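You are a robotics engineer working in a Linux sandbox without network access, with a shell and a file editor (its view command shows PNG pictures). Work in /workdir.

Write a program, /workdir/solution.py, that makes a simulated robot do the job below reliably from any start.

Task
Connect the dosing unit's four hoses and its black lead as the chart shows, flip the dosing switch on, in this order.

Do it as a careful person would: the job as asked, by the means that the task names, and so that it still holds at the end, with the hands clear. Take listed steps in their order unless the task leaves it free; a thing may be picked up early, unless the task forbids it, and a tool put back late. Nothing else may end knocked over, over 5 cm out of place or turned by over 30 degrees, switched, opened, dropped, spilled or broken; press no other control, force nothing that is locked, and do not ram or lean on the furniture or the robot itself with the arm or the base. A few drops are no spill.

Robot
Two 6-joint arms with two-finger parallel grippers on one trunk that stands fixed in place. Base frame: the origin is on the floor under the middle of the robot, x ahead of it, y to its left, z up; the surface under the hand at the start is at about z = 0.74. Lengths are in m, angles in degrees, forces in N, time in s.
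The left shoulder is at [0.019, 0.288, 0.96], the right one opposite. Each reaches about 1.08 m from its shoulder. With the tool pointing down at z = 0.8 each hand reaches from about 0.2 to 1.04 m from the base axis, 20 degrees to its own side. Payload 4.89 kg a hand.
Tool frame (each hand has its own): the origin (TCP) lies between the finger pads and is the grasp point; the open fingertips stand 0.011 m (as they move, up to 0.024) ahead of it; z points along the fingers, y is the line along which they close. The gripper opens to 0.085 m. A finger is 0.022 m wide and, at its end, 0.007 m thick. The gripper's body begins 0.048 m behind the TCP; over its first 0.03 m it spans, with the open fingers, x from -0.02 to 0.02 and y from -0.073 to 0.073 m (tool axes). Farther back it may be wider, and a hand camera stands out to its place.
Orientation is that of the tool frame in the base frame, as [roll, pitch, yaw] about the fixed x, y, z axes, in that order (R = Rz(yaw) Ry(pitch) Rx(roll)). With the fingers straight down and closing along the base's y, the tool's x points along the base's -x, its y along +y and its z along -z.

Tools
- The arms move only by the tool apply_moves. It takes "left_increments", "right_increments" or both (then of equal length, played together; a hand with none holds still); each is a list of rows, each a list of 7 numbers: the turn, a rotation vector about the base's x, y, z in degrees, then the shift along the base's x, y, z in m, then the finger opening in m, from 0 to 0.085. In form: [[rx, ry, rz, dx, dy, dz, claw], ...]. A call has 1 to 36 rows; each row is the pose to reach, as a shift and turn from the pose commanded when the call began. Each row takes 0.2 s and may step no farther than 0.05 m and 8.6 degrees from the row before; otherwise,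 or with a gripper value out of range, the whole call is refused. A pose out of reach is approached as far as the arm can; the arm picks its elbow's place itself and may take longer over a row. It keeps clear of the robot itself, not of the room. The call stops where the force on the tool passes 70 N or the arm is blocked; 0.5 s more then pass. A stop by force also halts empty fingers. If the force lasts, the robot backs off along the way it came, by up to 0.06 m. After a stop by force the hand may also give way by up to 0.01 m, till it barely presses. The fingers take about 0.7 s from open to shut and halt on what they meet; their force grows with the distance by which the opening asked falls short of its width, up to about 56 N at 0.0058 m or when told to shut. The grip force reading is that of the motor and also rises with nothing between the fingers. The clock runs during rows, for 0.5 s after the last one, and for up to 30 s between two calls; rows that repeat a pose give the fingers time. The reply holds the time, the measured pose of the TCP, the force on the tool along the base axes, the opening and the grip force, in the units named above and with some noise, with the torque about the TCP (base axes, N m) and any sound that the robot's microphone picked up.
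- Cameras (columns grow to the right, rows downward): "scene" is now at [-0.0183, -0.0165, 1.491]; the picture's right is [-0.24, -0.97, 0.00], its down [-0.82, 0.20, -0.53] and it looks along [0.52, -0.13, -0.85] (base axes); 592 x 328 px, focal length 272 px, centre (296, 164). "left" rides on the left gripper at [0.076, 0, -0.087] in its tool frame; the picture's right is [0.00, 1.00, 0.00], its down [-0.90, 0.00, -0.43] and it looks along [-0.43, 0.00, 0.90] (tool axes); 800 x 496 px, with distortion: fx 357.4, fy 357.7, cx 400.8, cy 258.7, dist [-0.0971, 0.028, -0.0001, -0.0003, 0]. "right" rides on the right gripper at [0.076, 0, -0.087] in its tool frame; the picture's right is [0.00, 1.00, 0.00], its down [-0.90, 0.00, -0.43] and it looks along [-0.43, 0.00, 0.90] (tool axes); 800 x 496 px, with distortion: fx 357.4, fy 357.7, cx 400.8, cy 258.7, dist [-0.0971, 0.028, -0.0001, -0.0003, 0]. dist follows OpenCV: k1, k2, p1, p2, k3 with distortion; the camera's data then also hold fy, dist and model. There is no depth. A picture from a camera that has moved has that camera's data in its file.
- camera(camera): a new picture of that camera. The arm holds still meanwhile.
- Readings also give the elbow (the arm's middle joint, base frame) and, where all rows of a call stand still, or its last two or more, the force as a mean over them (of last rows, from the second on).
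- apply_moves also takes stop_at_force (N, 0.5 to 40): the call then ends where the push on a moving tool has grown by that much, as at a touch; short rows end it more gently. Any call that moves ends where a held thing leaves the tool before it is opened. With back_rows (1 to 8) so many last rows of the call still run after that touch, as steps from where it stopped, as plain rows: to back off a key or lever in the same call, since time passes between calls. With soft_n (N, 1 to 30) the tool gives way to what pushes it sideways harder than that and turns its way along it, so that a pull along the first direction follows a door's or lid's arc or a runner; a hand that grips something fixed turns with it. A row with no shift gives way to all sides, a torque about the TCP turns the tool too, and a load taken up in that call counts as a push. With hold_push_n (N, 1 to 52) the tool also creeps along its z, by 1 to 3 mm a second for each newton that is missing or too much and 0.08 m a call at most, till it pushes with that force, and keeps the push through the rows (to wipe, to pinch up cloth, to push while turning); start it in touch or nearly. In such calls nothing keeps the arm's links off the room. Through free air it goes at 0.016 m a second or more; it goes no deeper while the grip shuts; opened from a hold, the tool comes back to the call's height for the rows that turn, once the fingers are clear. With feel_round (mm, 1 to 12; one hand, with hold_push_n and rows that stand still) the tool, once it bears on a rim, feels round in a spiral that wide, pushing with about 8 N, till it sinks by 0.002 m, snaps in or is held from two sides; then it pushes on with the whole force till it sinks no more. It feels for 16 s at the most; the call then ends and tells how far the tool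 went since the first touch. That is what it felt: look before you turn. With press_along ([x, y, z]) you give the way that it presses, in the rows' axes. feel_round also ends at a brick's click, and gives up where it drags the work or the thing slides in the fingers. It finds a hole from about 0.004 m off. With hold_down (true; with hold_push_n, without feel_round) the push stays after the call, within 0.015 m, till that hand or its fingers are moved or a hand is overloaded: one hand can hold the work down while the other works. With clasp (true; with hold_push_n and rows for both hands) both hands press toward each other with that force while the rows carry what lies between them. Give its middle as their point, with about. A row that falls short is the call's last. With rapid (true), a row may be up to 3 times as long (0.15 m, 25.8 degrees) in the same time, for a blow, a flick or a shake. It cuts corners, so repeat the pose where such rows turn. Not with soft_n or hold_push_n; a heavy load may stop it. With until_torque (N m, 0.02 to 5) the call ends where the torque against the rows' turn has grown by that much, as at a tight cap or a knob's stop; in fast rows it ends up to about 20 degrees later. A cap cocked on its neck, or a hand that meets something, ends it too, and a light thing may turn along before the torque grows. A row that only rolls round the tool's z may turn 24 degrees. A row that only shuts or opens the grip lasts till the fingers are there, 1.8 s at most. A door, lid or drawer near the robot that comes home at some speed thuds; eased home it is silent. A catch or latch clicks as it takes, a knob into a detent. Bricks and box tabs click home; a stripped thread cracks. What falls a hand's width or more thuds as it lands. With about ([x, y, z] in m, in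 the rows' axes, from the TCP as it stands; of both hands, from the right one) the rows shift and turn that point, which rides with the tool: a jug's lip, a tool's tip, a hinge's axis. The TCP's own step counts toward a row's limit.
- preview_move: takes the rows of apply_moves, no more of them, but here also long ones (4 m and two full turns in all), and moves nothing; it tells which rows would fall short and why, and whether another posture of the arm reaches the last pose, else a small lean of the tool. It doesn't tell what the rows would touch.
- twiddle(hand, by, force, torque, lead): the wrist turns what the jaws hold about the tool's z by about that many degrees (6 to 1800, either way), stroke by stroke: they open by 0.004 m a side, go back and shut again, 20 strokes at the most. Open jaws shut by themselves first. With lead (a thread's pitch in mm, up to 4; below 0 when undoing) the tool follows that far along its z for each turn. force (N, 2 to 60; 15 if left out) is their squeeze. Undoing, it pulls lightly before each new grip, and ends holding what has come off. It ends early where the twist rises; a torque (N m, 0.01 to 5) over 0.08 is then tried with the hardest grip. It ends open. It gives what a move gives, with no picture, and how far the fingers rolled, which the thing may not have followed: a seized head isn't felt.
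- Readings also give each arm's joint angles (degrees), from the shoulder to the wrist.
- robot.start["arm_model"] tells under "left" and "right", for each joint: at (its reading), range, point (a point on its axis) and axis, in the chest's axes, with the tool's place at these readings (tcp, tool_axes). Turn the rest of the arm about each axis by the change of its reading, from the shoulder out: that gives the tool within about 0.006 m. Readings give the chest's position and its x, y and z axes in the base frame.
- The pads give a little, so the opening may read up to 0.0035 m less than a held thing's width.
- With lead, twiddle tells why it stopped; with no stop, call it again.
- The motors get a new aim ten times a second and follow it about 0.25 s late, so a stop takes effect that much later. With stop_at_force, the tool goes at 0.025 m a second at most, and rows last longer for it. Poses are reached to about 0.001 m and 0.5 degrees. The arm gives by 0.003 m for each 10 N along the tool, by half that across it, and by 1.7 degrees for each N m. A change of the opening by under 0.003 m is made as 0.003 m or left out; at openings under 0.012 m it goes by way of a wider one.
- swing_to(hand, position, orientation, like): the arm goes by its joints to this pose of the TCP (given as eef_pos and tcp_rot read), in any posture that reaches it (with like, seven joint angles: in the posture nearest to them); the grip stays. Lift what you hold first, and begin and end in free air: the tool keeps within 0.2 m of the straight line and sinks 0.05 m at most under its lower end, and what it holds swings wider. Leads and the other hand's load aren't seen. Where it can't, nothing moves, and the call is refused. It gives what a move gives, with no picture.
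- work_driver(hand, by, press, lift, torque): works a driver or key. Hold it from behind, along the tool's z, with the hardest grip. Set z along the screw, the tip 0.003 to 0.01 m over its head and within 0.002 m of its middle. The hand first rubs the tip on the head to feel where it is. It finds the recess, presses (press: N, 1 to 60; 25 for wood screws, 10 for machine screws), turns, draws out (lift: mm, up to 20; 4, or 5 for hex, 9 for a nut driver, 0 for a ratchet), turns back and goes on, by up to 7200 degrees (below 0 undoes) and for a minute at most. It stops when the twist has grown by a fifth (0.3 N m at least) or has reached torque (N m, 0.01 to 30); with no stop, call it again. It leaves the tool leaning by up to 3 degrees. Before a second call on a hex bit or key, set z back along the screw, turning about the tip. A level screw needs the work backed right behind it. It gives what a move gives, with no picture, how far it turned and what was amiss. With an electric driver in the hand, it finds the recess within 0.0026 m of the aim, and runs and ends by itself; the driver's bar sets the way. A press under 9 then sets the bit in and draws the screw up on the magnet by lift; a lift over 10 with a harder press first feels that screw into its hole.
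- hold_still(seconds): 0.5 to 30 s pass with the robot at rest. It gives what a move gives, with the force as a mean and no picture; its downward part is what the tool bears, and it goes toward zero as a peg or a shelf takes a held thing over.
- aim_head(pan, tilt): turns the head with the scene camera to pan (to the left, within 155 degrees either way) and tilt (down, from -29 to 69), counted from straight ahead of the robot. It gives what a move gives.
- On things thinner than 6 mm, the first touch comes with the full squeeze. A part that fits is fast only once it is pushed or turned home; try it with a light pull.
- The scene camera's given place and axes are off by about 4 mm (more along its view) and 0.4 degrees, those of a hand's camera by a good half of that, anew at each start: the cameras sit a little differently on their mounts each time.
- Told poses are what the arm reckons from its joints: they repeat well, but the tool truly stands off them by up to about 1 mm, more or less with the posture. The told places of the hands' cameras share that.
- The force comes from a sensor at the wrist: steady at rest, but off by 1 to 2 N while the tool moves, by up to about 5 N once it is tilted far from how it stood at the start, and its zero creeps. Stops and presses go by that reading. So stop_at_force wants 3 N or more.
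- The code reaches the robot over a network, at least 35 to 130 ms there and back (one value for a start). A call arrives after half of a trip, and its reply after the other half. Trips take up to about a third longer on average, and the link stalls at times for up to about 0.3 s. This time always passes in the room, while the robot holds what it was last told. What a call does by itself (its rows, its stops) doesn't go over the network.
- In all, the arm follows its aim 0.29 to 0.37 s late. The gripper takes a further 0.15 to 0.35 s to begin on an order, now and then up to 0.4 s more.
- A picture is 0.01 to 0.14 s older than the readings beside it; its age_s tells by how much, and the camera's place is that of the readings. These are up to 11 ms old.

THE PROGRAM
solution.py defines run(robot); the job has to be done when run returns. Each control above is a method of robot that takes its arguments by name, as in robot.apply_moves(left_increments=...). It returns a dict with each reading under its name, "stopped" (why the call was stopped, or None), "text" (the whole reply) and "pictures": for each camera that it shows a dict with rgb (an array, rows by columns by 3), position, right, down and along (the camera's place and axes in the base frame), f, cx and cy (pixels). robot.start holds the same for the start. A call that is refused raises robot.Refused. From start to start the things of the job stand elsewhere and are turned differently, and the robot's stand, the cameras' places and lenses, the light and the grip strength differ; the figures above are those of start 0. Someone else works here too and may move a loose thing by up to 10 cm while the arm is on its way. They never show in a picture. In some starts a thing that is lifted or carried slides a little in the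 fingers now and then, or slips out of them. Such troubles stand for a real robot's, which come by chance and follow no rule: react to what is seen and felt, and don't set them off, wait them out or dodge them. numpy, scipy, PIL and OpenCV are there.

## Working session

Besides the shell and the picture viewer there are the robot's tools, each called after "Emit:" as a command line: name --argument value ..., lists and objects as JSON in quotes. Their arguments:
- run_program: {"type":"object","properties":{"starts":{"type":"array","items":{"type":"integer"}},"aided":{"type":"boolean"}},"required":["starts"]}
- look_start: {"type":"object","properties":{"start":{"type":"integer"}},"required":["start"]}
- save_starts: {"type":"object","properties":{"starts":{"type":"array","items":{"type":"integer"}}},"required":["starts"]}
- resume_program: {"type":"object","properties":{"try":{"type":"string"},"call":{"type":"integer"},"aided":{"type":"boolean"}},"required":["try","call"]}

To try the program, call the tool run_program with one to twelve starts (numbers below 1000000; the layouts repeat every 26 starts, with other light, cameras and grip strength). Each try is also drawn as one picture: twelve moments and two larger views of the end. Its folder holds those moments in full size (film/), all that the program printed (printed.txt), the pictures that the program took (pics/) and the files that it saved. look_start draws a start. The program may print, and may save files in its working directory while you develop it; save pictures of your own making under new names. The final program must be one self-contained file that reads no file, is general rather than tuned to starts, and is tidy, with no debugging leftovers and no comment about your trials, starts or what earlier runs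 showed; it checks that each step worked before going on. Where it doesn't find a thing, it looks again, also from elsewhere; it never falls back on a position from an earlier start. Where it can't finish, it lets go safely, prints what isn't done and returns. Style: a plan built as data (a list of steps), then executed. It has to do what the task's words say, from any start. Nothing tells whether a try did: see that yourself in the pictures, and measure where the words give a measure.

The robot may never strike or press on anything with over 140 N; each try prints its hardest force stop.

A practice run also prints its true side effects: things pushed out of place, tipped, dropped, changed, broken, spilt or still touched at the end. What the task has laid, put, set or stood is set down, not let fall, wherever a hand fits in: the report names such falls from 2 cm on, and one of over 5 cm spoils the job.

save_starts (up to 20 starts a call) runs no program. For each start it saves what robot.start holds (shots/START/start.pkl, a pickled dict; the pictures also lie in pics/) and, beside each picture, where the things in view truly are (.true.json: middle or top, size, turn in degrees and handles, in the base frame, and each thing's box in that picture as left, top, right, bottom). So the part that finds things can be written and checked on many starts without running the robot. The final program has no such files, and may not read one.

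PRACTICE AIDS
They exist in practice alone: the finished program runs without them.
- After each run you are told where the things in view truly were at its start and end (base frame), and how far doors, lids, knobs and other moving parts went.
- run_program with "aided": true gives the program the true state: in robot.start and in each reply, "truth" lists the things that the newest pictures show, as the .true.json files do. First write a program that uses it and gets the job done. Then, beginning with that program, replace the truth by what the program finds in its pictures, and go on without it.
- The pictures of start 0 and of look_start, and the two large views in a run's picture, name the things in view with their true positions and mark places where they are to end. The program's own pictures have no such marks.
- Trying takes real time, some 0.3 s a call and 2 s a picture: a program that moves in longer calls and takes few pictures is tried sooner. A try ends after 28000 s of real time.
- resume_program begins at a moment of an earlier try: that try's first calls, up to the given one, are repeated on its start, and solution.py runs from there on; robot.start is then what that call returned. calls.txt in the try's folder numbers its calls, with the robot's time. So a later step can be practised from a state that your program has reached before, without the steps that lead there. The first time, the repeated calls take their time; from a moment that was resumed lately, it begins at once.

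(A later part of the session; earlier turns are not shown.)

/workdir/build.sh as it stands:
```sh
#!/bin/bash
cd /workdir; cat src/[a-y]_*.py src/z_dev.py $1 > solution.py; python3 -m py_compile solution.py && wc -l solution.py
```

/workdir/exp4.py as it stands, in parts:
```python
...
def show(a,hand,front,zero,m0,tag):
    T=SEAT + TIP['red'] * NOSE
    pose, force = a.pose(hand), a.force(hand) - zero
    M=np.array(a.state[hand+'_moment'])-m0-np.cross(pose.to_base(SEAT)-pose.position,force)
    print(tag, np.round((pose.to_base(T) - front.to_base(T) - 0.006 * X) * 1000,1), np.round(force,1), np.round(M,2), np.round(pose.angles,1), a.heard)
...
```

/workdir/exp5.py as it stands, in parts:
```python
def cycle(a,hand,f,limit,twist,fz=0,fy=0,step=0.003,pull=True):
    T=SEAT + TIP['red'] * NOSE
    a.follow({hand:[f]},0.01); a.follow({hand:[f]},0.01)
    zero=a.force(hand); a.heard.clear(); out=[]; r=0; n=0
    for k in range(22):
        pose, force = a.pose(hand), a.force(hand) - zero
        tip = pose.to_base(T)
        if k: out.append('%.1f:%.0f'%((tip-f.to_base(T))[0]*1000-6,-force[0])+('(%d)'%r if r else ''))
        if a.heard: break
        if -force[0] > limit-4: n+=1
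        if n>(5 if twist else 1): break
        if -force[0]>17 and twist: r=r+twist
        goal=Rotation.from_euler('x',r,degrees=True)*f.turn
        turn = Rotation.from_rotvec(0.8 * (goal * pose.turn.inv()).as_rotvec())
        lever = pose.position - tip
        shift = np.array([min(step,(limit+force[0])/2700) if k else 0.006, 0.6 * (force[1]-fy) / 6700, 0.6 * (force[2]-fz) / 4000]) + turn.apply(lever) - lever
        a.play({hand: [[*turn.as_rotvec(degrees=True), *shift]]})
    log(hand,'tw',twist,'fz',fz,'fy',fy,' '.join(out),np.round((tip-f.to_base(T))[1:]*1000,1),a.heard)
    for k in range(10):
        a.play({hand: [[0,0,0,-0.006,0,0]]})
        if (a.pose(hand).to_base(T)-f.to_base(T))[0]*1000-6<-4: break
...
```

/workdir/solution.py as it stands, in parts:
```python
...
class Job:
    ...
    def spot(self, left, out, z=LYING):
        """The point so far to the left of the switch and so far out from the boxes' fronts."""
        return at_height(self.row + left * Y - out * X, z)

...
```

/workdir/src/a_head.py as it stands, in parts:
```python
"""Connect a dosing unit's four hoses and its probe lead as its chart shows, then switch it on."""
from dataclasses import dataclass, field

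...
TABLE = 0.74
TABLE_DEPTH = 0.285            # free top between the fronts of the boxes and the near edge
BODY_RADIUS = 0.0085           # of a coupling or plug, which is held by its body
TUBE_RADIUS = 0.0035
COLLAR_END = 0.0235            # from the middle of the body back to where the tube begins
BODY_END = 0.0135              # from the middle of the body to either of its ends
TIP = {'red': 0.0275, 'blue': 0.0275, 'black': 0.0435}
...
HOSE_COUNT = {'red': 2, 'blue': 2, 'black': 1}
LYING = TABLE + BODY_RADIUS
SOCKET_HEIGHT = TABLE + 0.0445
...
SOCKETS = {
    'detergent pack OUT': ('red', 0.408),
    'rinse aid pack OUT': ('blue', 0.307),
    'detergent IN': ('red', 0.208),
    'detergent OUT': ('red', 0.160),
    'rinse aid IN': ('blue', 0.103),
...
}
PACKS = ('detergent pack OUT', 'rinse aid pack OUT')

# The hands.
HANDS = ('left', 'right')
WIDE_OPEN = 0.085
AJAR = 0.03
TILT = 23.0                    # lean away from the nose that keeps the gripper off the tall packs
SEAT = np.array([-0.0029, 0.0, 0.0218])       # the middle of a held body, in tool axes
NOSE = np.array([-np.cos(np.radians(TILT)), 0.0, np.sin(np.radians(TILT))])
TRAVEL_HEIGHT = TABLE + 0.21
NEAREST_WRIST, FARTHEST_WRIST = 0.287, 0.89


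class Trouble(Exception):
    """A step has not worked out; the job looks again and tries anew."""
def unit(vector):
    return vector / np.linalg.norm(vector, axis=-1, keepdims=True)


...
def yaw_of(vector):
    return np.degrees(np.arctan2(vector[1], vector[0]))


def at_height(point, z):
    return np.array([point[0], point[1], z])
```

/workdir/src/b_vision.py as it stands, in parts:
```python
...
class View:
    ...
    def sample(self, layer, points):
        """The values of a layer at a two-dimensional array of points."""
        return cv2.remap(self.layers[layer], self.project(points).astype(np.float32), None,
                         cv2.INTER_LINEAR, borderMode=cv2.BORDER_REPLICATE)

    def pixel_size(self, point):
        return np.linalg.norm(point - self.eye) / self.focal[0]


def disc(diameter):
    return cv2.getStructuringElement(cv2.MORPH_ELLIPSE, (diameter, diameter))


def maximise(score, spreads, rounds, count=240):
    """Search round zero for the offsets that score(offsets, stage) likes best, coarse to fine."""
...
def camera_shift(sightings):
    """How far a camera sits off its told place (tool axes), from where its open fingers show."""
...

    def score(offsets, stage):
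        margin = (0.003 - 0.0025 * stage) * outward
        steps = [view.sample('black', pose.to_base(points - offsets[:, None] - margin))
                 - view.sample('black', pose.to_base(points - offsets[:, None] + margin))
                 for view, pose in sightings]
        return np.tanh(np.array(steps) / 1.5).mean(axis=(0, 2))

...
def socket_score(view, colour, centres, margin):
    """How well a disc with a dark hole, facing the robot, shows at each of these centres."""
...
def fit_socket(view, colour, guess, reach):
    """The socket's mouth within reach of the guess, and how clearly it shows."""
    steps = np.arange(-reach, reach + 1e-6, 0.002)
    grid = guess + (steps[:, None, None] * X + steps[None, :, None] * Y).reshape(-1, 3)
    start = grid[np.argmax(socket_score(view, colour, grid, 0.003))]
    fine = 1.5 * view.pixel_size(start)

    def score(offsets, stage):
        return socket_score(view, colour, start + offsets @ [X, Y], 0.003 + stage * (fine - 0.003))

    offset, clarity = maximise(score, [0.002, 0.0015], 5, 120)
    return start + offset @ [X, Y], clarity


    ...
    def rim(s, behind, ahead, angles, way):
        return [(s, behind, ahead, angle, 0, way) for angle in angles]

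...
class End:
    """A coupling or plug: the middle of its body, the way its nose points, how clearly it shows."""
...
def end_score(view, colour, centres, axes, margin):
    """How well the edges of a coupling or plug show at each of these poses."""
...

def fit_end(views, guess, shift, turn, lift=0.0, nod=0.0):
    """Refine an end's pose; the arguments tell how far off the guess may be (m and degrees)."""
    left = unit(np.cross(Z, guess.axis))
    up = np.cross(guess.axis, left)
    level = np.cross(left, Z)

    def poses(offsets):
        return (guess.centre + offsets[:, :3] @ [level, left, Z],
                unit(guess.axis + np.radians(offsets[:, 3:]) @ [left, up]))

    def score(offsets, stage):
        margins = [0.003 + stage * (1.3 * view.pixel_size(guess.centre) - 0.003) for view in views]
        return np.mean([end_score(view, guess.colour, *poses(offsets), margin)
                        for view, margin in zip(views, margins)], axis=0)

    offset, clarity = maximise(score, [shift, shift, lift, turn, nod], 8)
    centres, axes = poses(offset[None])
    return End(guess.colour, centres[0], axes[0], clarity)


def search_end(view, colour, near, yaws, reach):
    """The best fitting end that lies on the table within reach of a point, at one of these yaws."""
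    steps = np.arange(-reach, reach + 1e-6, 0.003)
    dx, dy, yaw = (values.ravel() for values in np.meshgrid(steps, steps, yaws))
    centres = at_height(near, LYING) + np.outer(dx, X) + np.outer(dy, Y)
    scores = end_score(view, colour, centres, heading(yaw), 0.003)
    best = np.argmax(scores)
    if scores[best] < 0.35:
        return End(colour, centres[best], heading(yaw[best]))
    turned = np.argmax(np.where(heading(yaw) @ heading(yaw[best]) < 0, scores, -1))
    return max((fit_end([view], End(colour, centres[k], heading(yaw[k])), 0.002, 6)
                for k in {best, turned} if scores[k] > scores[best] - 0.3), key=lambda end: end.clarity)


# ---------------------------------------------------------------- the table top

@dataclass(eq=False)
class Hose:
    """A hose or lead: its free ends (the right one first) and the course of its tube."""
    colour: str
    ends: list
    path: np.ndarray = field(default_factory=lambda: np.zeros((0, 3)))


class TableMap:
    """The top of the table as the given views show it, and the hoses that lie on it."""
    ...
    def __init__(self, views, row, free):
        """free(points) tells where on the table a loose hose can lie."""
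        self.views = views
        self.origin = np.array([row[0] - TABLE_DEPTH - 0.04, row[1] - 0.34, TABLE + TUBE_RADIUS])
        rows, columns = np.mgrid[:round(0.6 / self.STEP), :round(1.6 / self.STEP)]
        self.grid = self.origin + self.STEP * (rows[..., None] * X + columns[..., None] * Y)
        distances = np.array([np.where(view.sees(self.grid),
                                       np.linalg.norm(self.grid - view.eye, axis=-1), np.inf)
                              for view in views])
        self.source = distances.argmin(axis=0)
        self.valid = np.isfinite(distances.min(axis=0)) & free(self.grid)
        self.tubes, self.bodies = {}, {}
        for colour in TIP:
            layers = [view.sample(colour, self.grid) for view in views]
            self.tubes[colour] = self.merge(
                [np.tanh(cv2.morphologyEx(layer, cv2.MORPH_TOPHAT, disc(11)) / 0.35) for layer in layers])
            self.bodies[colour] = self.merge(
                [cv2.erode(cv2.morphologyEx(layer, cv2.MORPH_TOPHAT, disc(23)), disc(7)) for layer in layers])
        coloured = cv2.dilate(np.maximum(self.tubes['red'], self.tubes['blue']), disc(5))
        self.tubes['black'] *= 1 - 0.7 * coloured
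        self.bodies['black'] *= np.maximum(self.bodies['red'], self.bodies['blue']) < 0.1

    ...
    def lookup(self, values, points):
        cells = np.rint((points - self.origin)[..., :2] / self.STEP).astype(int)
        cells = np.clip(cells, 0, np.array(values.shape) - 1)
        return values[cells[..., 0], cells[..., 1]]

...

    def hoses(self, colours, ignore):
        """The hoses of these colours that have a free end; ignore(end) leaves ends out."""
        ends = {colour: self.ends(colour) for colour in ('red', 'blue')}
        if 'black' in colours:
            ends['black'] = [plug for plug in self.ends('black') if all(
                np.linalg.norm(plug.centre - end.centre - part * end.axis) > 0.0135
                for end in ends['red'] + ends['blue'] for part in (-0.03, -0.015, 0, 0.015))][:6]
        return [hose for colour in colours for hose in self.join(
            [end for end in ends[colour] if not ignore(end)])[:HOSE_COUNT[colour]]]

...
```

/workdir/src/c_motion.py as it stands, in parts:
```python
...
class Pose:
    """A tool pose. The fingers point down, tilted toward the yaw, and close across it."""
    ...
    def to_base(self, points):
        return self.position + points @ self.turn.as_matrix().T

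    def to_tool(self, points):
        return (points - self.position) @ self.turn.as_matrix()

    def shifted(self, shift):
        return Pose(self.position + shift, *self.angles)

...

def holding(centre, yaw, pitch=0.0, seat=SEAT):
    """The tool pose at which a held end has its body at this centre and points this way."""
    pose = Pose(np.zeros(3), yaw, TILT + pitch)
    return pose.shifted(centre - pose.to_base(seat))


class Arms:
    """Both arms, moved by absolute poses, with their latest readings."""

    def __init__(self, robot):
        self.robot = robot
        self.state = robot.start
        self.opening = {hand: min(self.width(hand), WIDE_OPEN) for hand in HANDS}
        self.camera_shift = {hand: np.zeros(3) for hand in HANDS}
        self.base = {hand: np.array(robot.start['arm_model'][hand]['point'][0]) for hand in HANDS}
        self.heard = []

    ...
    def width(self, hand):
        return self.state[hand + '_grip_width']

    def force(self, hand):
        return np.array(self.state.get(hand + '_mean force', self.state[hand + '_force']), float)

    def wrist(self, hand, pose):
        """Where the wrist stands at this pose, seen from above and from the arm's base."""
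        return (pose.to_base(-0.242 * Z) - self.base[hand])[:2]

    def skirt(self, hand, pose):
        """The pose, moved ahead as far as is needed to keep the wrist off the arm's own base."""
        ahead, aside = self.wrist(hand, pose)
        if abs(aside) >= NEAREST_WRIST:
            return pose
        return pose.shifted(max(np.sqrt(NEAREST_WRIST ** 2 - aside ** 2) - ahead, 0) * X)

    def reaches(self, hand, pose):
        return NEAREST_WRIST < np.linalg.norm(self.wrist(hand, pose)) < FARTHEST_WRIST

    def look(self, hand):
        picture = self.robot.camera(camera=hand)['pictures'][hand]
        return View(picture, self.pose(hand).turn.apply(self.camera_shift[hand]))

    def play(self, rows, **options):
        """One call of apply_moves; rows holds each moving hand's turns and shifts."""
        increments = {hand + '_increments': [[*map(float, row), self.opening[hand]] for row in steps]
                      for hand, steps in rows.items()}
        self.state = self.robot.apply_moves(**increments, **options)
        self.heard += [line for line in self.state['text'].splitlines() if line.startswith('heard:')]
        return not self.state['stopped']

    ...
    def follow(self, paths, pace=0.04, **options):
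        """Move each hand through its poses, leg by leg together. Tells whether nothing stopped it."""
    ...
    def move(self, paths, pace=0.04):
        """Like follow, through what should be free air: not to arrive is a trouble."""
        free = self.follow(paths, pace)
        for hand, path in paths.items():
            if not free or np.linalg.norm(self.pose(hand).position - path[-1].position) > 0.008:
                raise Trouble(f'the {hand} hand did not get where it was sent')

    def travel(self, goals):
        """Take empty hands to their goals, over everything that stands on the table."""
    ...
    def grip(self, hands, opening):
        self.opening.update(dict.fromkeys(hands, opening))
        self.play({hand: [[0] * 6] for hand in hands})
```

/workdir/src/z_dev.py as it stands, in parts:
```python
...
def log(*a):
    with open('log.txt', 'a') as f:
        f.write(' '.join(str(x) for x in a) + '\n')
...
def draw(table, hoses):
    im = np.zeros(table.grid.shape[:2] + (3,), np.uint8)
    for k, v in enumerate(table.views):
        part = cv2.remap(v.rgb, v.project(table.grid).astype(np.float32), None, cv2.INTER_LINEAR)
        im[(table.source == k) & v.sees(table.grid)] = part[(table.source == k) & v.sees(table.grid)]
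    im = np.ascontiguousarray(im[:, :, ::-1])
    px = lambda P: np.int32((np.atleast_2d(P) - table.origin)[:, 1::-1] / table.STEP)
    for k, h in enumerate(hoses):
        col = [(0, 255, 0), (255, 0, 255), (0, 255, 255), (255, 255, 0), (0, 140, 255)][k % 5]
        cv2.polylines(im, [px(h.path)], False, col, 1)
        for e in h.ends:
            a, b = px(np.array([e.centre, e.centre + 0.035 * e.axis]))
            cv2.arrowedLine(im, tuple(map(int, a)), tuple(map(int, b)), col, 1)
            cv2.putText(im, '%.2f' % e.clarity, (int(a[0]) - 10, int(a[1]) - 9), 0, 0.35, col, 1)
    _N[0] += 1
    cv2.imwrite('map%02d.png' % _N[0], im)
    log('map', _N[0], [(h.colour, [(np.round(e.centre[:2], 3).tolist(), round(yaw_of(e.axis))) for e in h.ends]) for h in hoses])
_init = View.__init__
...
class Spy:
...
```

```bash
cd /workdir && cp -r src src_old && python3 - <<'EOF'
import re
def sub(path, old, new, count=1):
    s=open(path).read(); assert old in s,(path,old); open(path,'w').write(s.replace(old,new,count))

# ---- head
h='src/a_head.py'
sub(h,"from dataclasses import dataclass, field","from dataclasses import dataclass")
sub(h,"""PACKS = ('detergent pack OUT', 'rinse aid pack OUT')
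""","""PACKS = ('detergent pack OUT', 'rinse aid pack OUT')
PACK_WIDTH = 0.096
FIXED_SPAN = (-0.24, 0.25)     # of the injector and the dosing unit, to the left of the switch
SWITCH_BACK = 0.061            # from the unit's front to the switch's pivot
SWITCH_TOP = TABLE + 0.128
""")
sub(h,"""AJAR = 0.03
""","""AJAR = 0.03
FINGER_TIP = np.array([0.0, 0.0, 0.0235])     # of nearly shut fingers, in tool axes
FINGER_WIDTH = 0.022
""")

# ---- vision
v='src/b_vision.py'
sub(v,"""        margins = [0.003 + stage * (1.3 * view.pixel_size(guess.centre) - 0.003) for view in views]
        return np.mean([end_score(view, guess.colour, *poses(offsets), margin)
                        for view, margin in zip(views, margins)], axis=0)
""","""        return end_score(view, guess.colour, *poses(offsets), view.margin(guess.centre, stage))
""")
sub(v,"def fit_end(views, guess,","def fit_end(view, guess,")
sub(v,"fit_end([view], End(","fit_end(view, End(")
sub(v,"""    def pixel_size(self, point):
        return np.linalg.norm(point - self.eye) / self.focal[0]
""","""    def margin(self, point, stage):
        \"\"\"How far to either side of an edge to look, from a coarse stage (0) to the finest (1).\"\"\"
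        finest = max(1.4 * np.linalg.norm(point - self.eye) / self.focal[0], 0.0011)
        return 0.003 + stage * (finest - 0.003)
""")
sub(v,"""    fine = 1.5 * view.pixel_size(start)

    def score(offsets, stage):
        return socket_score(view, colour, start + offsets @ [X, Y], 0.003 + stage * (fine - 0.003))
""","""
    def score(offsets, stage):
        return socket_score(view, colour, start + offsets @ [X, Y], view.margin(start, stage))
""")
sub(v,"""# ---------------------------------------------------------------- the table top

@dataclass(eq=False)
class Hose:
    \"\"\"A hose or lead: its free ends (the right one first) and the course of its tube.\"\"\"
    colour: str
    ends: list
    path: np.ndarray = field(default_factory=lambda: np.zeros((0, 3)))
""","""def fit_tube(view, colour, point, axis):
    \"\"\"The middle and the direction of a tube that passes near the point, and how clearly it shows.\"\"\"
    side = np.cross(Z, axis)
    along = np.linspace(-0.015, 0.015, 9)[:, None]

    def score(offsets, stage):
        middles = point + along * axis + (offsets[:, :1] + offsets[:, 1:] * along.T)[..., None] * side
        inner = view.sample(colour, middles)
        return np.min([np.tanh((inner - view.sample(colour, middles + way * 0.0055 * side)) / 0.35).mean(axis=1)
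                       for way in (-1, 1)], axis=0) - 20 * np.abs(offsets[:, 0])

    (shift, slope), clarity = maximise(score, [0.003, 0.1], 5)
    return point + shift * side, unit(axis + slope * side), clarity


# ---------------------------------------------------------------- the table top

@dataclass(eq=False)
class Hose:
    \"\"\"A loose hose or lead: the course of its tube from right to left, and its ends if they show.\"\"\"
    colour: str
    path: np.ndarray
    ends: dict

    @classmethod
    def along(cls, path, first, last=None):
        if path[0, 1] > path[-1, 1]:
            return cls(first.colour, path[::-1], {'right': last, 'left': first})
        return cls(first.colour, path, {'right': first, 'left': last})

    @property
    def outline(self):
        \"\"\"Discs (x, y, radius) that together cover it as seen from above.\"\"\"
        discs = [(*point[:2], TUBE_RADIUS) for point in self.path]
        for end in filter(None, self.ends.values()):
            discs += [(*(end.centre + s * end.axis)[:2], BODY_RADIUS if abs(s) < BODY_END else 0.005)
                      for s in np.arange(-COLLAR_END, TIP[self.colour], 0.004)]
        return np.array(discs)
""")
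s=open(v).read()
s=s[:s.index("    def hoses(self, colours, ignore):")]+'''    def hoses(self, counts, ignore):
        """The loose hoses, so many of each colour at most; ignore(end) leaves ends out."""
        ends = {colour: self.ends(colour) for colour in TIP}
        ends['black'] = [plug for plug in ends['black'] if all(
            np.linalg.norm(plug.centre - end.centre - part * end.axis) > 0.0135
            for end in ends['red'] + ends['blue'] for part in (-0.03, -0.015, 0, 0.015))][:6]
        return [hose for colour, count in counts.items() if count for hose in self.join(
            [end for end in ends[colour] if not ignore(end)])[:count]]

    def join(self, ends):
        """Pair ends of one colour up by their tubes; the surest hoses come first."""
        traces = {end: self.follow(end, [other for other in ends if other is not end]) for end in ends}
        pairs = [(merit * end.clarity * other.clarity, end, other, path)
                 for end in ends for other, (merit, path) in traces[end][1].items()]
        hoses = []
        for _, end, other, path in sorted(pairs, key=lambda pair: -pair[0]):
            if end in ends and other in ends:
                ends = [left for left in ends if left not in (end, other)]
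                hoses.append(Hose.along(path, end, other))
        return hoses + [Hose.along(traces[end][0], end) for end in ends
                        if end.clarity > 0.65 and len(traces[end][0]) > 8]

    def lies_under(self, hose, other):
        """Whether the other hose, of another colour, shows on top where the two cross."""
        if hose.colour == other.colour:
            return False
        fine = np.concatenate([hose.path[:-1] + part * np.diff(hose.path, axis=0) for part in (0, 0.33, 0.67)])
        gaps = np.linalg.norm(fine[:, None, :2] - other.outline[:, :2], axis=-1).min(axis=1)
        crossings = fine[gaps < 0.0033]
        if not len(crossings):
            return False
        own, others = (0.5 if colour == 'black' else self.lookup(self.tubes[colour], crossings).mean()
                       for colour in (hose.colour, other.colour))
        return own < others

    def strays(self, hoses):
        """Discs on all that is red or blue and belongs to none of these hoses."""
        coloured = cv2.erode(np.maximum(self.tubes['red'], self.tubes['blue']), disc(3))[::2, ::2]
        points = self.grid[::2, ::2][coloured > 0.6][:, :2]
        for discs in (hose.outline for hose in hoses):
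            gaps = np.linalg.norm(points[:, None] - discs[:, :2], axis=-1) - discs[:, 2]
            points = points[gaps.min(axis=1) > 0.005]
        return np.column_stack([points, np.full(len(points), 0.002)])
'''
s=s.replace("round(1.6 / self.STEP)","round((1.33 - self.origin[1]) / self.STEP)").replace("round(0.6 / self.STEP)","round(0.52 / self.STEP)")
open(v,'w').write(s)

# ---- motion
m='src/c_motion.py'
sub(m,"""def holding(centre, yaw, pitch=0.0, seat=SEAT):
    \"\"\"The tool pose at which a held end has its body at this centre and points this way.\"\"\"
    pose = Pose(np.zeros(3), yaw, TILT + pitch)
    return pose.shifted(centre - pose.to_base(seat))
""","""def holding(point, yaw, tilt=TILT, roll=0.0, seat=SEAT):
    \"\"\"The tool pose, turned so, that has its seat (a place in tool axes) at this point.\"\"\"
    pose = Pose(np.zeros(3), yaw, tilt, roll)
    return pose.shifted(point - pose.to_base(seat))


def touching(point, yaw, tilt):
    \"\"\"The tool pose at which the fingertips stand just clear of the table at this point.\"\"\"
    height = TABLE + 0.001 + FINGER_WIDTH / 2 * np.sin(np.radians(abs(tilt)))
    return holding(at_height(point, height), yaw, tilt, seat=FINGER_TIP)
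""")
sub(m,"""        return NEAREST_WRIST < np.linalg.norm(self.wrist(hand, pose)) < FARTHEST_WRIST
""","""        return (NEAREST_WRIST < np.linalg.norm(self.wrist(hand, pose)) < FARTHEST_WRIST
                and pose.position[0] > NEAREST_TO_TRUNK)

    def holds(self, hand):
        return self.opening[hand] == 0 and self.width(hand) > TUBE_RADIUS
""")
sub(m,"""            if not free or np.linalg.norm(self.pose(hand).position - path[-1].position) > 0.008:
""","""            miss = self.pose(hand).position - self.skirt(hand, path[-1]).position
            if not free or np.linalg.norm(miss) > 0.008:
""")
sub(h,"NEAREST_WRIST, FARTHEST_WRIST = 0.287, 0.89\n","NEAREST_WRIST, FARTHEST_WRIST = 0.287, 0.89\nNEAREST_TO_TRUNK = 0.24\n")
EOF
cat > src/d_job.py <<'EOF'


# ---------------------------------------------------------------- the bench

class Bench:
    """Where the boxes stand and where the loose hoses lie, as last seen."""

    LOOK_HEIGHT = TABLE + 0.29

    def __init__(self, arms):
        self.arms = arms
        self.row = None
        self.mouths = {}
        self.loose = dict(HOSE_COUNT)
        self.table, self.hoses = None, []
        self.surveys = 0

    def spot(self, left, out, z=LYING):
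        """The point so far to the left of the switch and so far out from the boxes' fronts."""
        return at_height(self.row + left * Y - out * X, z)

    def front(self, points):
        """The x of the box front that stands ahead of each point; far away where there is none."""
        left = points[..., 1] - self.row[1]
        front = np.where((left > FIXED_SPAN[0]) & (left < FIXED_SPAN[1]), self.row[0], 9.0)
        for mouth in (self.mouths[name] for name in PACKS):
            front = np.where(abs(points[..., 1] - mouth[1]) < PACK_WIDTH / 2 + 0.008,
                             np.minimum(front, mouth[0]), front)
        return front

    def on_table(self, points):
        return ((points[..., 0] < self.front(points) - 0.008) & (points[..., 1] > self.row[1] - 0.285)
                & (points[..., 0] > self.row[0] - TABLE_DEPTH - 0.015))

    def has_room(self, hand, pose):
        """Whether the hand can stand at this pose without touching a box."""
        corners = pose.to_base(np.array([[x, y, -0.05] for x in (-0.025, 0.025) for y in (-0.07, 0.07)]))
        return self.arms.reaches(hand, pose) and (corners[:, 0] < self.front(corners) - 0.005).all()

    def find_row(self):
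        """Find the row of boxes by its sockets; the fingers show how the cameras sit."""
        arms = self.arms
        arms.grip(HANDS, WIDE_OPEN)
        sightings = {hand: [(arms.look(hand), arms.pose(hand))] for hand in HANDS}
        for ahead, aside in ((0.40, -0.05), (0.45, 0.15), (0.45, -0.25)):
            arms.travel({hand: Pose(np.array([ahead, aside + SIDE[hand] * 0.17, self.LOOK_HEIGHT]), 0, 22)
                         for hand in HANDS})
            views = {hand: arms.look(hand) for hand in HANDS}
            for hand, view in views.items():
                shift = camera_shift(sightings[hand] + [(view, arms.pose(hand))])
                view.eye += arms.pose(hand).turn.apply(shift - arms.camera_shift[hand])
                arms.camera_shift[hand] = shift
            row = find_row(list(views.values()))
            if row is not None:
                break
            arms.camera_shift = {hand: np.zeros(3) for hand in HANDS}
        else:
            raise Trouble('the dosing unit is not to be seen')
        self.row = np.median([
            fit_socket(views['left' if left > 0 else 'right'], colour, row + left * Y, 0.01)[0] - left * Y
            for name, (colour, left) in SOCKETS.items() if name not in PACKS], axis=0)
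        self.mouths = {name: self.row + left * Y for name, (_, left) in SOCKETS.items()}
        for name in PACKS:
            mouth, clarity = fit_socket(views['left'], SOCKETS[name][0], self.mouths[name], 0.04)
            log('pack', name, mouth - self.mouths[name], clarity)
            if clarity > 0.3:
                self.mouths[name] = mouth
        log('row', self.row, arms.camera_shift)

    def survey(self):
        """Look the whole table over for the loose hoses, from other places if one is missing."""
        for _ in range(3):
            self.surveys += 1
            aside = 0.05 * np.sin(2.4 * self.surveys)
            places = [self.spot(0.03 + aside, 0.074), self.spot(0.48 + aside, 0.06),
                      np.array([self.row[0] + 0.01, 0.93 + aside, 0])]
            if self.arms.pose('left').position[1] > places[1][1]:
                places.reverse()
            views = []
            for place in places:
                self.arms.travel({'right': REST['right'], 'left': Pose(at_height(place, self.LOOK_HEIGHT), 0, -12)})
                views.append(self.arms.look('left'))
            self.table = TableMap(views, self.row, self.on_table)
            self.hoses = self.table.hoses(self.loose, self.is_plugged)
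            draw(self.table, self.hoses)
            if sum(all(hose.ends.values()) for hose in self.hoses) == sum(self.loose.values()):
                break

    def is_plugged(self, end):
        return self.front(end.centre) - end.centre[0] < 0.035 and abs(yaw_of(end.axis)) < 35

    def is_covered(self, hose):
        return any(self.table.lies_under(hose, other) for other in self.hoses)

    def obstacles(self, hose):
        """Discs (x, y, radius) on all else that lies on the table."""
        return np.concatenate([self.table.strays(self.hoses)]
                              + [other.outline for other in self.hoses if other is not hose])


# ---------------------------------------------------------------- sorting the hoses

@dataclass(eq=False)
class Pinch:
    """A way to take a hose for dragging it: by an end's body, or by the tube so far behind that."""
    hose: Hose
    point: np.ndarray
    axis: np.ndarray
    behind: float
    tilt: float = 0.0
    cost: float = 0.0

    @property
    def radius(self):
        return TUBE_RADIUS if self.behind else BODY_RADIUS

    @property
    def pose(self):
        return touching(self.point, (yaw_of(self.axis) + 20) % 180 - 20, self.tilt)


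class Sorter:
    """The left hand's work: it drags the hoses apart to the left and fetches them back singly."""

    LANES = 0.235 - 0.066 * np.arange(5)       # how far out from the line of the boxes' fronts
    PARK_FROM, PARK_TO = 0.60, 1.16            # y
    SLACK = 0.004                              # between a finger and what it is to take
    RAKE_COST, COVER_COST = 0.6, 1.0

    def __init__(self, arms, bench):
        self.arms, self.bench = arms, bench
        self.tried = []

    def in_the_way(self):
        return [hose for hose in self.bench.hoses if hose.path[:, 1].min() < self.PARK_FROM]

    def stale(self, point):
        """The cost of trying again where the fingers have been before."""
        return 0.25 * sum(np.linalg.norm((point - other)[:2]) < 0.012 for other in self.tried)

    def pinches(self, hose, side):
        """The ways to take a hose at or near its end on that side, each with its cost."""
        end, path = hose.ends[side], hose.path[::-SIDE[side]]
        places = [(end.centre, end.axis, 0.0)] if end else []
        places += [(path[k], unit(path[k - 2] - path[k + 2]), COLLAR_END + k * np.linalg.norm(path[1] - path[0]))
                   for k in range(3, min(22, len(path) - 2), 2)]
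        obstacles = self.bench.obstacles(hose)
        for point, axis, behind in places:
            ways = [Pinch(hose, point, axis, behind, tilt) for tilt in (0, 12, TILT)[:2 if behind else 3]]
            pinch = next((way for way in ways if self.bench.has_room('left', way.pose)), None)
            if pinch:
                offsets = obstacles[:, :2] - point[:2]
                gaps = np.hypot(np.maximum(abs(offsets @ axis[:2]) - FINGER_WIDTH / 2, 0),
                                np.maximum(abs(offsets @ np.cross(Z, axis)[:2]) - pinch.radius, 0))
                squeeze = max(self.SLACK + 0.012 - np.min(gaps - obstacles[:, 2], initial=1), 0)
                pinch.cost = 2.5 * behind + 3000 * squeeze ** 2 + self.stale(point)
                yield pinch

    def take(self, pinch):
        """Take the hose. Gives the seat: the place of the pinched point in tool axes."""
        arms, colour = self.arms, pinch.hose.colour
        self.tried.append(pinch.point)
        arms.opening['left'] = AJAR
        arms.travel({'left': pinch.pose.shifted(0.06 * Z)})
        view = arms.look('left')
        before = pinch.point
        if pinch.behind:
            pinch.point, pinch.axis, clarity = fit_tube(view, colour, pinch.point, pinch.axis)
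        else:
            end = search_end(view, colour, pinch.point, yaw_of(pinch.axis) + np.arange(-24, 25, 6), 0.015)
            pinch.point, pinch.axis, clarity = end.centre, end.axis, end.clarity
        log('pinch', colour, 'behind %.3f tilt %d cost %.2f' % (pinch.behind, pinch.tilt, pinch.cost), pinch.point, pinch.point - before, 'clarity %.2f' % clarity)
        if clarity < 0.35:
            raise Trouble(f'a {colour} hose is no longer where it lay')
        arms.opening['left'] = 2 * (pinch.radius + self.SLACK)
        arms.lower({'left': pinch.pose})
        arms.close(['left'], 2 * pinch.radius)
        return arms.pose('left').to_tool(pinch.point)

    def drag(self, pinch, route, yaw):
        """Take a hose, draw it along the route of places for its leading end, and lay it down."""
        arms = self.arms
        seat = self.take(pinch)
        way = np.sign(route[-1][1] - pinch.point[1])
        route = [point - way * pinch.behind * Y for point in route]
        start = arms.pose('left')
        path = [start.shifted(0.03 * Z)]
        for point in route:
            if way * (point[1] - pinch.point[1]) > 0.02:
                lean = np.clip(260 * (0.365 - point[0]), 0, 28) * (0.15 < point[1] < 0.8)
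                path.append(holding(point, 90, 0, lean, seat))
        goal = holding(at_height(route[-1], pinch.point[2] + 0.0005), yaw, start.tilt, 0, seat)
        arms.move({'left': path + [goal.shifted(0.012 * Z)]}, 0.03)
        arms.set_down({'left': goal})

    def rake(self, hose):
        """Draw a hose that lies too near the boxes out with the shut fingertips."""
        arms, bench = self.arms, self.bench
        discs = np.concatenate([hose.outline, bench.obstacles(hose)])
        places = []
        for k, point in enumerate(hose.path[::-1][:40]):
            front = min(bench.front(point + np.outer([-0.07, -0.03, 0.03, 0.07], Y)))
            gap = front - np.max((discs[:, 0] + discs[:, 2])[abs(discs[:, 1] - point[1]) < 0.012])
            tip = at_height([min(front - 0.0125, front - gap + 0.02), point[1]], TABLE)
            places.append((30 * min(gap, 0.028) - 0.006 * abs(k - 2) - self.stale(tip), tip))
        tip = max(places, key=lambda place: place[0])[1]
        self.tried.append(tip)
        log('rake', hose.colour, tip, max(p[0] for p in places))
        arms.opening['left'] = 0.0
        start = touching(tip, 0, 28)
        arms.travel({'left': start.shifted(0.03 * Z)})
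        arms.follow({'left': [start]}, 0.005, stop_at_force=5)
        reached = (arms.pose('left').position - start.position)[2] * Z
        log('raked down', reached)
        arms.move({'left': [touching(tip - out * X, 0, tilt).shifted(reached * (out < 0.02) + 0.001 * Z)
                            for out, tilt in ((0.012, 28), (0.03, 25), (0.07, 12), (0.115, 0))]}, 0.015)

    def lane(self, hose):
        """The x of a free lane for this hose, so that the hoses keep their order and do not cross."""
        waiting = sorted(self.in_the_way(), key=lambda other: other.path[:, 0].mean())
        free = list(self.bench.row[0] - self.LANES)
        for parked in self.bench.hoses:
            if parked not in waiting:
                free.remove(min(free, key=lambda x: abs(x - parked.path[:, 0].mean())))
        return free[waiting.index(hose) + min(len(free) - len(waiting), 2)]

    def park_one(self):
        """Drag the hose that is easiest to get at out of the way, or rake one free."""
        bench = self.bench
        options = []
        for hose in self.in_the_way():
            cover = self.COVER_COST * bench.is_covered(hose)
            options += [(cover + pinch.cost, hose, pinch) for pinch in self.pinches(hose, 'left')]
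            if bench.front(hose.path[-8]) - hose.path[-8][0] < 0.11:
                options.append((cover + self.RAKE_COST - hose.path[-1][1] / 10, hose, None))
            log('option', hose.colour, hose.path[-1], 'cover', cover, sorted(round(o[0], 2) for o in options if o[1] is hose)[:4])
        if not options:
            raise Trouble('a hose lies where the hand cannot take it')
        _, hose, pinch = min(options, key=lambda option: option[0])
        if pinch is None:
            return self.rake(hose)
        lane, height = self.lane(hose), LYING + 0.03
        gate = np.clip(pinch.point[0], bench.row[0] - self.LANES[0], self.innermost())
        corner = bench.spot(0.53, 0)[1]
        route = [(gate, y) for y in (pinch.point[1] + pinch.behind + 0.06, corner) if y <= corner]
        route += [(lane, y) for y in (max(corner + 0.13, 0.56), 0.78, self.PARK_TO)]
        self.drag(pinch, [at_height(point, height) for point in route], 90)

    def innermost(self):
        """The x up to which the hand can pass along the boxes."""
        return min(mouth[0] for mouth in self.bench.mouths.values()) - 0.085

    def fetch(self, colour):
        """Draw a parked hose of this colour back to where both hands can take it."""
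        bench = self.bench
        options = [(self.COVER_COST * bench.is_covered(hose) + pinch.cost, pinch)
                   for hose in bench.hoses if hose.colour == colour for pinch in self.pinches(hose, 'right')]
        if not options:
            raise Trouble(f'no {colour} hose is to be seen within reach')
        pinch = min(options, key=lambda option: option[0])[1]
        gate, height = bench.row[0] - min(self.innermost(), 0.44), LYING + 0.06
        self.drag(pinch, [at_height([pinch.point[0], self.PARK_FROM + 0.02], height - 0.02),
                          bench.spot(0.52, gate, height), bench.spot(0.29, gate, height),
                          bench.spot(BAY[0] + 0.03, BAY[1] - 0.01, height), bench.spot(*BAY, LYING + 0.02)], 95)

    def ready(self, colour):
        """The one hose that is not parked, if it has this colour and both hands can take it."""
        waiting = self.in_the_way()
        if len(waiting) == 1 and waiting[0].colour == colour and all(
                end and abs(yaw_of(end.axis) - SIDE[hand] * 80) < 35 and self.stale(end.centre) < 0.7
                and self.bench.has_room(hand, holding(end.centre, yaw_of(end.axis)))
                for hand, end in waiting[0].ends.items()):
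            return waiting[0]
        return None

    def lay_out(self, colour):
        """Bring it about that a hose of this colour lies ready and alone before the boxes."""
        for _ in range(16):
            self.bench.survey()
            hose = self.ready(colour)
            if hose:
                self.tried += [end.centre for end in hose.ends.values()]
                return hose
            if self.in_the_way():
                self.park_one()
            else:
                self.fetch(colour)
        raise Trouble('the hoses do not come apart')


# ---------------------------------------------------------------- plugging in

class Fitter:
    """The work of both hands: they take a hose by its ends and push these into two sockets."""

    CARRY_HEIGHT = SOCKET_HEIGHT + 0.08
    STAND_OFF = 0.006
    RISES = (0.0, 0.0035, -0.0035, 0.007, -0.007)
    ENTRY_PUSH, GRIP_PUSH, SHOULDER_PUSH = 17.0, 36.0, 58.0
    STIFFNESS = np.array([2700.0, 6700.0, 4000.0])      # of the arm behind a held end (N/m)

    def __init__(self, arms, bench):
        self.arms, self.bench = arms, bench
        self.colour = None
        self.zero = {}

    def take(self, hose):
        arms = self.arms
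        self.colour = hose.colour
        arms.opening.update(dict.fromkeys(HANDS, AJAR))
        arms.travel({'left': holding(at_height(hose.ends['left'].centre, TRAVEL_HEIGHT), 45)})
        arms.travel({hand: holding(end.centre + 0.06 * Z, yaw_of(end.axis)) for hand, end in hose.ends.items()})
        goals = {}
        for hand, end in hose.ends.items():
            seen = search_end(arms.look(hand), end.colour, end.centre,
                              yaw_of(end.axis) + np.arange(-24, 25, 6), 0.015)
            log('take', hand, end.colour, seen.centre, seen.centre - end.centre, yaw_of(seen.axis), seen.clarity)
            if seen.clarity < 0.35:
                raise Trouble(f'an end of the {end.colour} hose is no longer where it lay')
            goals[hand] = holding(seen.centre, yaw_of(seen.axis))
        arms.lower(goals)
        arms.close(HANDS, 2 * BODY_RADIUS)

    def bend(self, start, goal):
        """Both hands' paths while the hose is bent from straight to a U and its middle is carried."""
        paths = {hand: [] for hand in HANDS}
        for part in (0.33, 0.67, 1.0):
            half = 0.225 * np.sinc(part / 2)
            middle = at_height(start + part * (goal - start), self.CARRY_HEIGHT)
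            for hand in HANDS:
                paths[hand].append(holding(middle + SIDE[hand] * half * Y, SIDE[hand] * 90 * (1 - part)))
        return paths

    def carry(self, sockets):
        """Bring the held ends before their sockets and look where these are."""
        arms, bench = self.arms, self.bench
        bodies = {hand: arms.pose(hand).to_base(SEAT) for hand in HANDS}
        goal = np.mean([bench.mouths[name] for name in sockets.values()], axis=0)
        goal[0] = min(bench.mouths[name][0] for name in sockets.values()) - TIP[self.colour] - 0.022
        bend = self.bend(np.mean(list(bodies.values()), axis=0), goal)
        arms.move({hand: [holding(at_height(bodies[hand] - 0.012 * SIDE[hand] * Y, self.CARRY_HEIGHT),
                                  arms.pose(hand).yaw)] + bend[hand] for hand in HANDS}, 0.03)
        mouths = {}
        for hand, name in sockets.items():
            view, pose = arms.look(hand), arms.pose(hand)
            mouths[hand], clarity = fit_socket(view, self.colour, bench.mouths[name], 0.014)
            log('socket', hand, name, mouths[hand] - bench.mouths[name], clarity)
            guess = End(self.colour, pose.to_base(SEAT), pose.turn.apply(NOSE))
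            end = fit_end(view, guess, 0.002, 1)
            log('held', hand, (end.centre - guess.centre) * 1000, np.degrees(end.axis - guess.axis), end.clarity)
            if clarity < 0.25:
                raise Trouble(f'{name} is not to be seen')
        arms.move({hand: [self.before(mouth).shifted(np.array([-0.012, 0, 0.02])),
                          self.before(mouth).shifted(-0.004 * X)] for hand, mouth in mouths.items()}, 0.015)
        return mouths

    def before(self, mouth):
        return holding(mouth - (TIP[self.colour] + self.STAND_OFF) * X, 0)

    def load(self, hand):
        return self.arms.force(hand) - self.zero[hand]

    def nudge(self, hand, ahead, twist=0.0):
        """One small step: so far ahead, giving way sideways, the end kept straight and so twisted."""
        pose = self.arms.pose(hand)
        straight = Rotation.from_euler('x', -SIDE[hand] * twist, degrees=True) * holding(np.zeros(3), 0).turn
        turn = 0.75 * (straight * pose.turn.inv()).as_rotvec()
        turn = Rotation.from_rotvec(turn * min(1, np.radians(8) / (np.linalg.norm(turn) + 1e-9)))
        lever = -pose.turn.apply(SEAT + TIP[self.colour] * NOSE)
        shift = ahead * X + [0, 0.6, 0.6] * self.load(hand) / self.STIFFNESS + turn.apply(lever) - lever
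        self.arms.play({hand: [[*turn.as_rotvec(degrees=True), *shift]]})
        if not self.arms.holds(hand):
            raise Trouble(f'the {hand} hand has lost its end of the hose')

    def push(self, hand, limit, twists=()):
        """Push ahead up to this force, twisting once it gets hard, until the end snaps in.

        Gives how far the end has gone since it first touched.
        """
        arms = self.arms
        twists, twist, touch = list(twists), 0.0, None
        arms.heard.clear()
        trace = []
        for _ in range(60):
            push, place = -self.load(hand)[0], arms.pose(hand).to_base(SEAT)[0]
            trace.append('%.1f:%.0f' % (1000 * (place + TIP[self.colour] - self.bench.row[0]), push) + ('(%d)' % twist if twist else ''))
            if touch is None and push > 2.5:
                touch = place
            if self.snapped() or push > limit - 3 and not twists:
                break
            if twists and push > (self.ENTRY_PUSH if twist < 25 else 0.7 * limit):
                twist = twists.pop(0)
            self.nudge(hand, min(0.003, (limit - push) / self.STIFFNESS[0]), twist)
        log('push', hand, self.colour, ' '.join(trace), arms.heard, arms.pose(hand).to_base(SEAT))
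        self.twist = twist
        return place - (place if touch is None else touch)

    def snapped(self):
        return any('snap' in sound or 'click' in sound for sound in self.arms.heard)

    def ease(self, hand):
        """Take the push off, leaving the end where it is."""
        for _ in range(4):
            if self.load(hand)[0] < -3:
                self.nudge(hand, self.load(hand)[0] / 3500, self.twist)

    def enter(self, hand, mouth):
        """Get the nose into the socket, trying higher and lower if it meets the rim."""
        arms = self.arms
        for rise in self.RISES:
            arms.move({hand: [self.before(mouth + rise * Z)]}, 0.01)
            arms.play({hand: [[0] * 6] * 2})
            self.zero[hand] = arms.force(hand)
            depth = self.push(hand, self.ENTRY_PUSH)
            if self.snapped() or depth > 0.0028:
                return self.snapped()
            self.ease(hand)
            arms.move({hand: [arms.pose(hand).shifted(-0.006 * X)]}, 0.01)
        raise Trouble(f'the {hand} end does not find its socket')

    def press_home(self, hand):
        """Push an entered end until it snaps; if the grip is too weak for that, by its shoulder."""
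        arms = self.arms
        twists = [5, 10, 15, 20, 25, 20, 15, 10, 5, 0]
        self.push(hand, self.GRIP_PUSH, twists)
        for _ in range(3):
            if self.snapped():
                break
            self.ease(hand)
            body = arms.pose(hand).to_base(SEAT)
            arms.grip([hand], AJAR)
            end = fit_end(arms.look(hand), End(self.colour, body, X), 0.004, 1)
            log('regrip', end.centre - body, end.clarity)
            arms.move({hand: [holding(at_height([end.centre[0] - 0.028, body[1]], body[2] - 0.003), 0)]}, 0.01)
            arms.grip([hand], 0.0)
            self.push(hand, self.SHOULDER_PUSH, twists)
        return self.snapped()

    def let_go(self, hand):
        self.ease(hand)
        self.arms.grip([hand], AJAR)

    def connect(self, hose, sockets):
        """Both noses go in first, so that a failure can still be undone with a light pull."""
        arms = self.arms
        self.take(hose)
        mouths = self.carry(sockets)
        home = {'right': self.enter('right', mouths['right'])}
        self.ease('right')
        home['left'] = self.enter('left', mouths['left'])
        for hand in HANDS:
            home[hand] = home[hand] or self.press_home(hand)
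            self.let_go(hand)
        self.bench.loose[hose.colour] -= 1
        arms.move({hand: [arms.pose(hand).shifted(arms.pose(hand).turn.apply(-0.06 * Z))] for hand in HANDS}, 0.02)
        return all(home.values())
EOF
python3 - <<'EOF'
def sub(path, old, new, count=1):
    s=open(path).read(); assert old in s,(path,old); open(path,'w').write(s.replace(old,new,count))
import os; os.chdir('/workdir')
sub('src/a_head.py',"HANDS = ('left', 'right')\n","HANDS = ('left', 'right')\nSIDE = {'left': 1, 'right': -1}\n")
sub('src/a_head.py',"\n# The hands.","BAY = (0.13, 0.22)             # where a hose's right end is laid for the right hand: left, out\n\n# The hands.")
s=open('src/c_motion.py').read()
s=s.replace("\n\nclass Arms:","\n\nREST = {hand: Pose(np.array([0.40, SIDE[hand] * 0.50, TABLE + 0.29])) for hand in HANDS}\n\n\nclass Arms:")
s+='''
    def lower(self, goals):
        """Bring open fingers down round what they are to take, gently for the last bit."""
        self.move({hand: [goal.shifted(0.022 * Z)] for hand, goal in goals.items()}, 0.02)
        self.follow({hand: [goal] for hand, goal in goals.items()}, 0.005, stop_at_force=6)
        for hand, goal in goals.items():
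            log('down', hand, self.pose(hand).position - goal.position)
            if np.linalg.norm(self.pose(hand).position - goal.position) > 0.003:
                raise Trouble(f'something is in the way of the {hand} fingers')

    def close(self, hands, width):
        self.grip(hands, 0.0)
        for hand in hands:
            if abs(self.width(hand) - width) > 0.0028:
                self.grip(hands, AJAR)
                raise Trouble(f'the {hand} fingers have not got what they were to take')

    def set_down(self, goals):
        self.follow({hand: [goal] for hand, goal in goals.items()}, 0.005, stop_at_force=6)
        self.grip(goals, AJAR)
'''
open('src/c_motion.py','w').write(s)
s=open('src/z_dev.py').read()
s=s.replace("for e in h.ends:","for e in filter(None,h.ends.values()):").replace("for e in h.ends])","for e in filter(None,h.ends.values())])")
open('src/z_dev.py','w').write(s)
EOF
cat > exp6.py <<'EOF'
WIRING=[('red','injector WASH','detergent OUT'),('blue','injector RINSE','rinse aid OUT'),('blue','rinse aid IN','rinse aid pack OUT'),('red','detergent IN','detergent pack OUT'),('black','injector PROBE','unit PROBE')]
def run(robot):
    robot=Spy(robot)
    a=Arms(robot); b=Bench(a); s=Sorter(a,b); f=Fitter(a,b)
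    b.find_row()
    n=0
    for colour,r,l in WIRING:
        while True:
            try:
                ok=f.connect(s.lay_out(colour),{'right':r,'left':l}); log('CONNECTED',colour,ok); break
            except Trouble as t:
                log('TROUBLE',t, a.state['text'][-400:]); print('trouble at',robot.n,t); n+=1
                if n>4 or any(a.holds(h) for h in HANDS): return
    a.travel(REST); robot.camera(camera='scene')
    print('done',robot.n,a.state['clock'],round(_time.time()-robot.t0),round(_time.process_time()))
EOF
./build.sh exp6.py
```

```text
1178 solution.py
```

Emit:
run_program --starts '[7,15]'

```text
start 7: the program ran to its end; ended at 491 s after 206 calls; force stops 0; side effects: none; picture: runs/024_start7/film.png
truly, at the start (base frame, m): red hose middle [0.434, 0.031, 0.744]; red coupling middle [0.409, 0.263, 0.748], turned 14.0 degrees; red coupling middle [0.457, -0.202, 0.748], turned -174.0 degrees; blue hose middle [0.329, 0.05, 0.744]; blue coupling middle [0.314, 0.283, 0.748], turned 4.0 degrees; blue coupling middle [0.343, -0.183, 0.748], turned 11.0 degrees; red hose middle [0.283, 0.025, 0.744]; red coupling middle [0.272, 0.258, 0.748], turned 4.0 degrees; red coupling middle [0.287, -0.209, 0.748], turned 177.0 degrees; blue hose middle [0.377, -0.054, 0.744]; blue coupling middle [0.359, 0.179, 0.748], turned 18.0 degrees; blue coupling middle [0.368, -0.287, 0.748], turned 174.0 degrees; black lead middle [0.309, -0.102, 0.744]; black plug middle [0.305, 0.139, 0.748], turned 177.0 degrees; black plug middle [0.321, -0.344, 0.748], turned 2.0 degrees; dosing switch middle [0.566, -0.114, 0.857], turned to 0.0 degrees (shut 0.0, open 90.0)
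truly, at the end (base frame, m): black lead middle [0.305, -0.101, 0.744]; black plug middle [0.314, 0.138, 0.749], turned 168.0 degrees; black plug middle [0.321, -0.342, 0.749], turned 2.0 degrees; dosing switch middle [0.566, -0.114, 0.857], turned to 0.0 degrees (shut 0.0, open 90.0); rinse aid pack middle [0.564, 0.195, 0.822], turned -90.0 degrees; detergent pack middle [0.564, 0.296, 0.822], turned -90.0 degrees; trap lid middle [0.635, -0.585, 0.756], turned 180.0 degrees
truly, parts that move: dosing switch turns from 0 (shut) to 90 (open) degrees: 0 at the start, 0 to 0 on the way, 0 at the end
trouble at 110 a black hose is no longer where it lay
trouble at 134 the left fingers have not got what they were to take
trouble at 158 the left fingers have not got what they were to take
trouble at 182 the left fingers have not got what they were to take
trouble at 206 the left fingers have not got what they were to take

start 15: the program ran to its end; ended at 239 s after 92 calls; force stops 0; side effects: none; picture: runs/024_start15/film.png
truly, at the start (base frame, m): red hose middle [0.483, -0.084, 0.744]; red coupling middle [0.476, 0.15, 0.748], turned 171.0 degrees; red coupling middle [0.485, -0.317, 0.748], turned -1.0 degrees; blue hose middle [0.431, 0.057, 0.746]; blue coupling middle [0.365, 0.281, 0.748], turned -162.0 degrees; blue coupling middle [0.483, -0.171, 0.753], turned 17.0 degrees; red hose middle [0.383, -0.113, 0.744]; red coupling middle [0.402, 0.119, 0.748], turned -4.0 degrees; red coupling middle [0.366, -0.346, 0.748], turned 175.0 degrees; blue hose middle [0.47, -0.151, 0.744]; blue coupling middle [0.461, 0.082, 0.748], turned 4.0 degrees; blue coupling middle [0.472, -0.385, 0.748], turned 179.0 degrees;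 black lead middle [0.263, -0.136, 0.744]; black plug middle [0.263, 0.106, 0.748], turned 180.0 degrees; black plug middle [0.263, -0.377, 0.748], turned 0.0 degrees; dosing switch middle [0.566, -0.214, 0.857], turned to 0.0 degrees (shut 0.0, open 90.0)
truly, at the end (base frame, m): red hose middle [0.483, -0.084, 0.744]; red coupling middle [0.476, 0.15, 0.749], turned 2.0 degrees; red coupling middle [0.485, -0.317, 0.749], turned 179.0 degrees; blue hose middle [0.403, 0.933, 0.744]; blue coupling middle [0.405, 0.699, 0.749], turned 1.0 degrees; red hose middle [0.337, 0.932, 0.744]; red coupling middle [0.341, 0.698, 0.749], turned -179.0 degrees; blue hose middle [0.461, -0.139, 0.744]; blue coupling middle [0.462, 0.094, 0.749], turned -4.0 degrees; blue coupling middle [0.473, -0.372, 0.749], turned -176.0 degrees; black lead middle [0.268, -0.136, 0.744]; black plug middle [0.255, 0.105, 0.749], turned -172.0 degrees; black plug middle [0.263, -0.377, 0.749], turned 0.0 degrees; dosing switch middle [0.566, -0.214, 0.857], turned to 0.0 degrees (shut 0.0, open 90.0); rinse aid pack middle [0.565, 0.093, 0.822], turned -90.0 degrees; detergent pack middle [0.564, 0.196, 0.822], turned -90.0 degrees
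truly, parts that move: dosing switch turns from 0 (shut) to 90 (open) degrees: 0 at the start, 0 to 0 on the way, 0 at the end
trouble at 50 a black hose is no longer where it lay
trouble at 62 the left fingers have not got what they were to take
trouble at 74 the left fingers have not got what they were to take
trouble at 84 something is in the way of the left fingers
trouble at 92 a black hose is no longer where it lay
```

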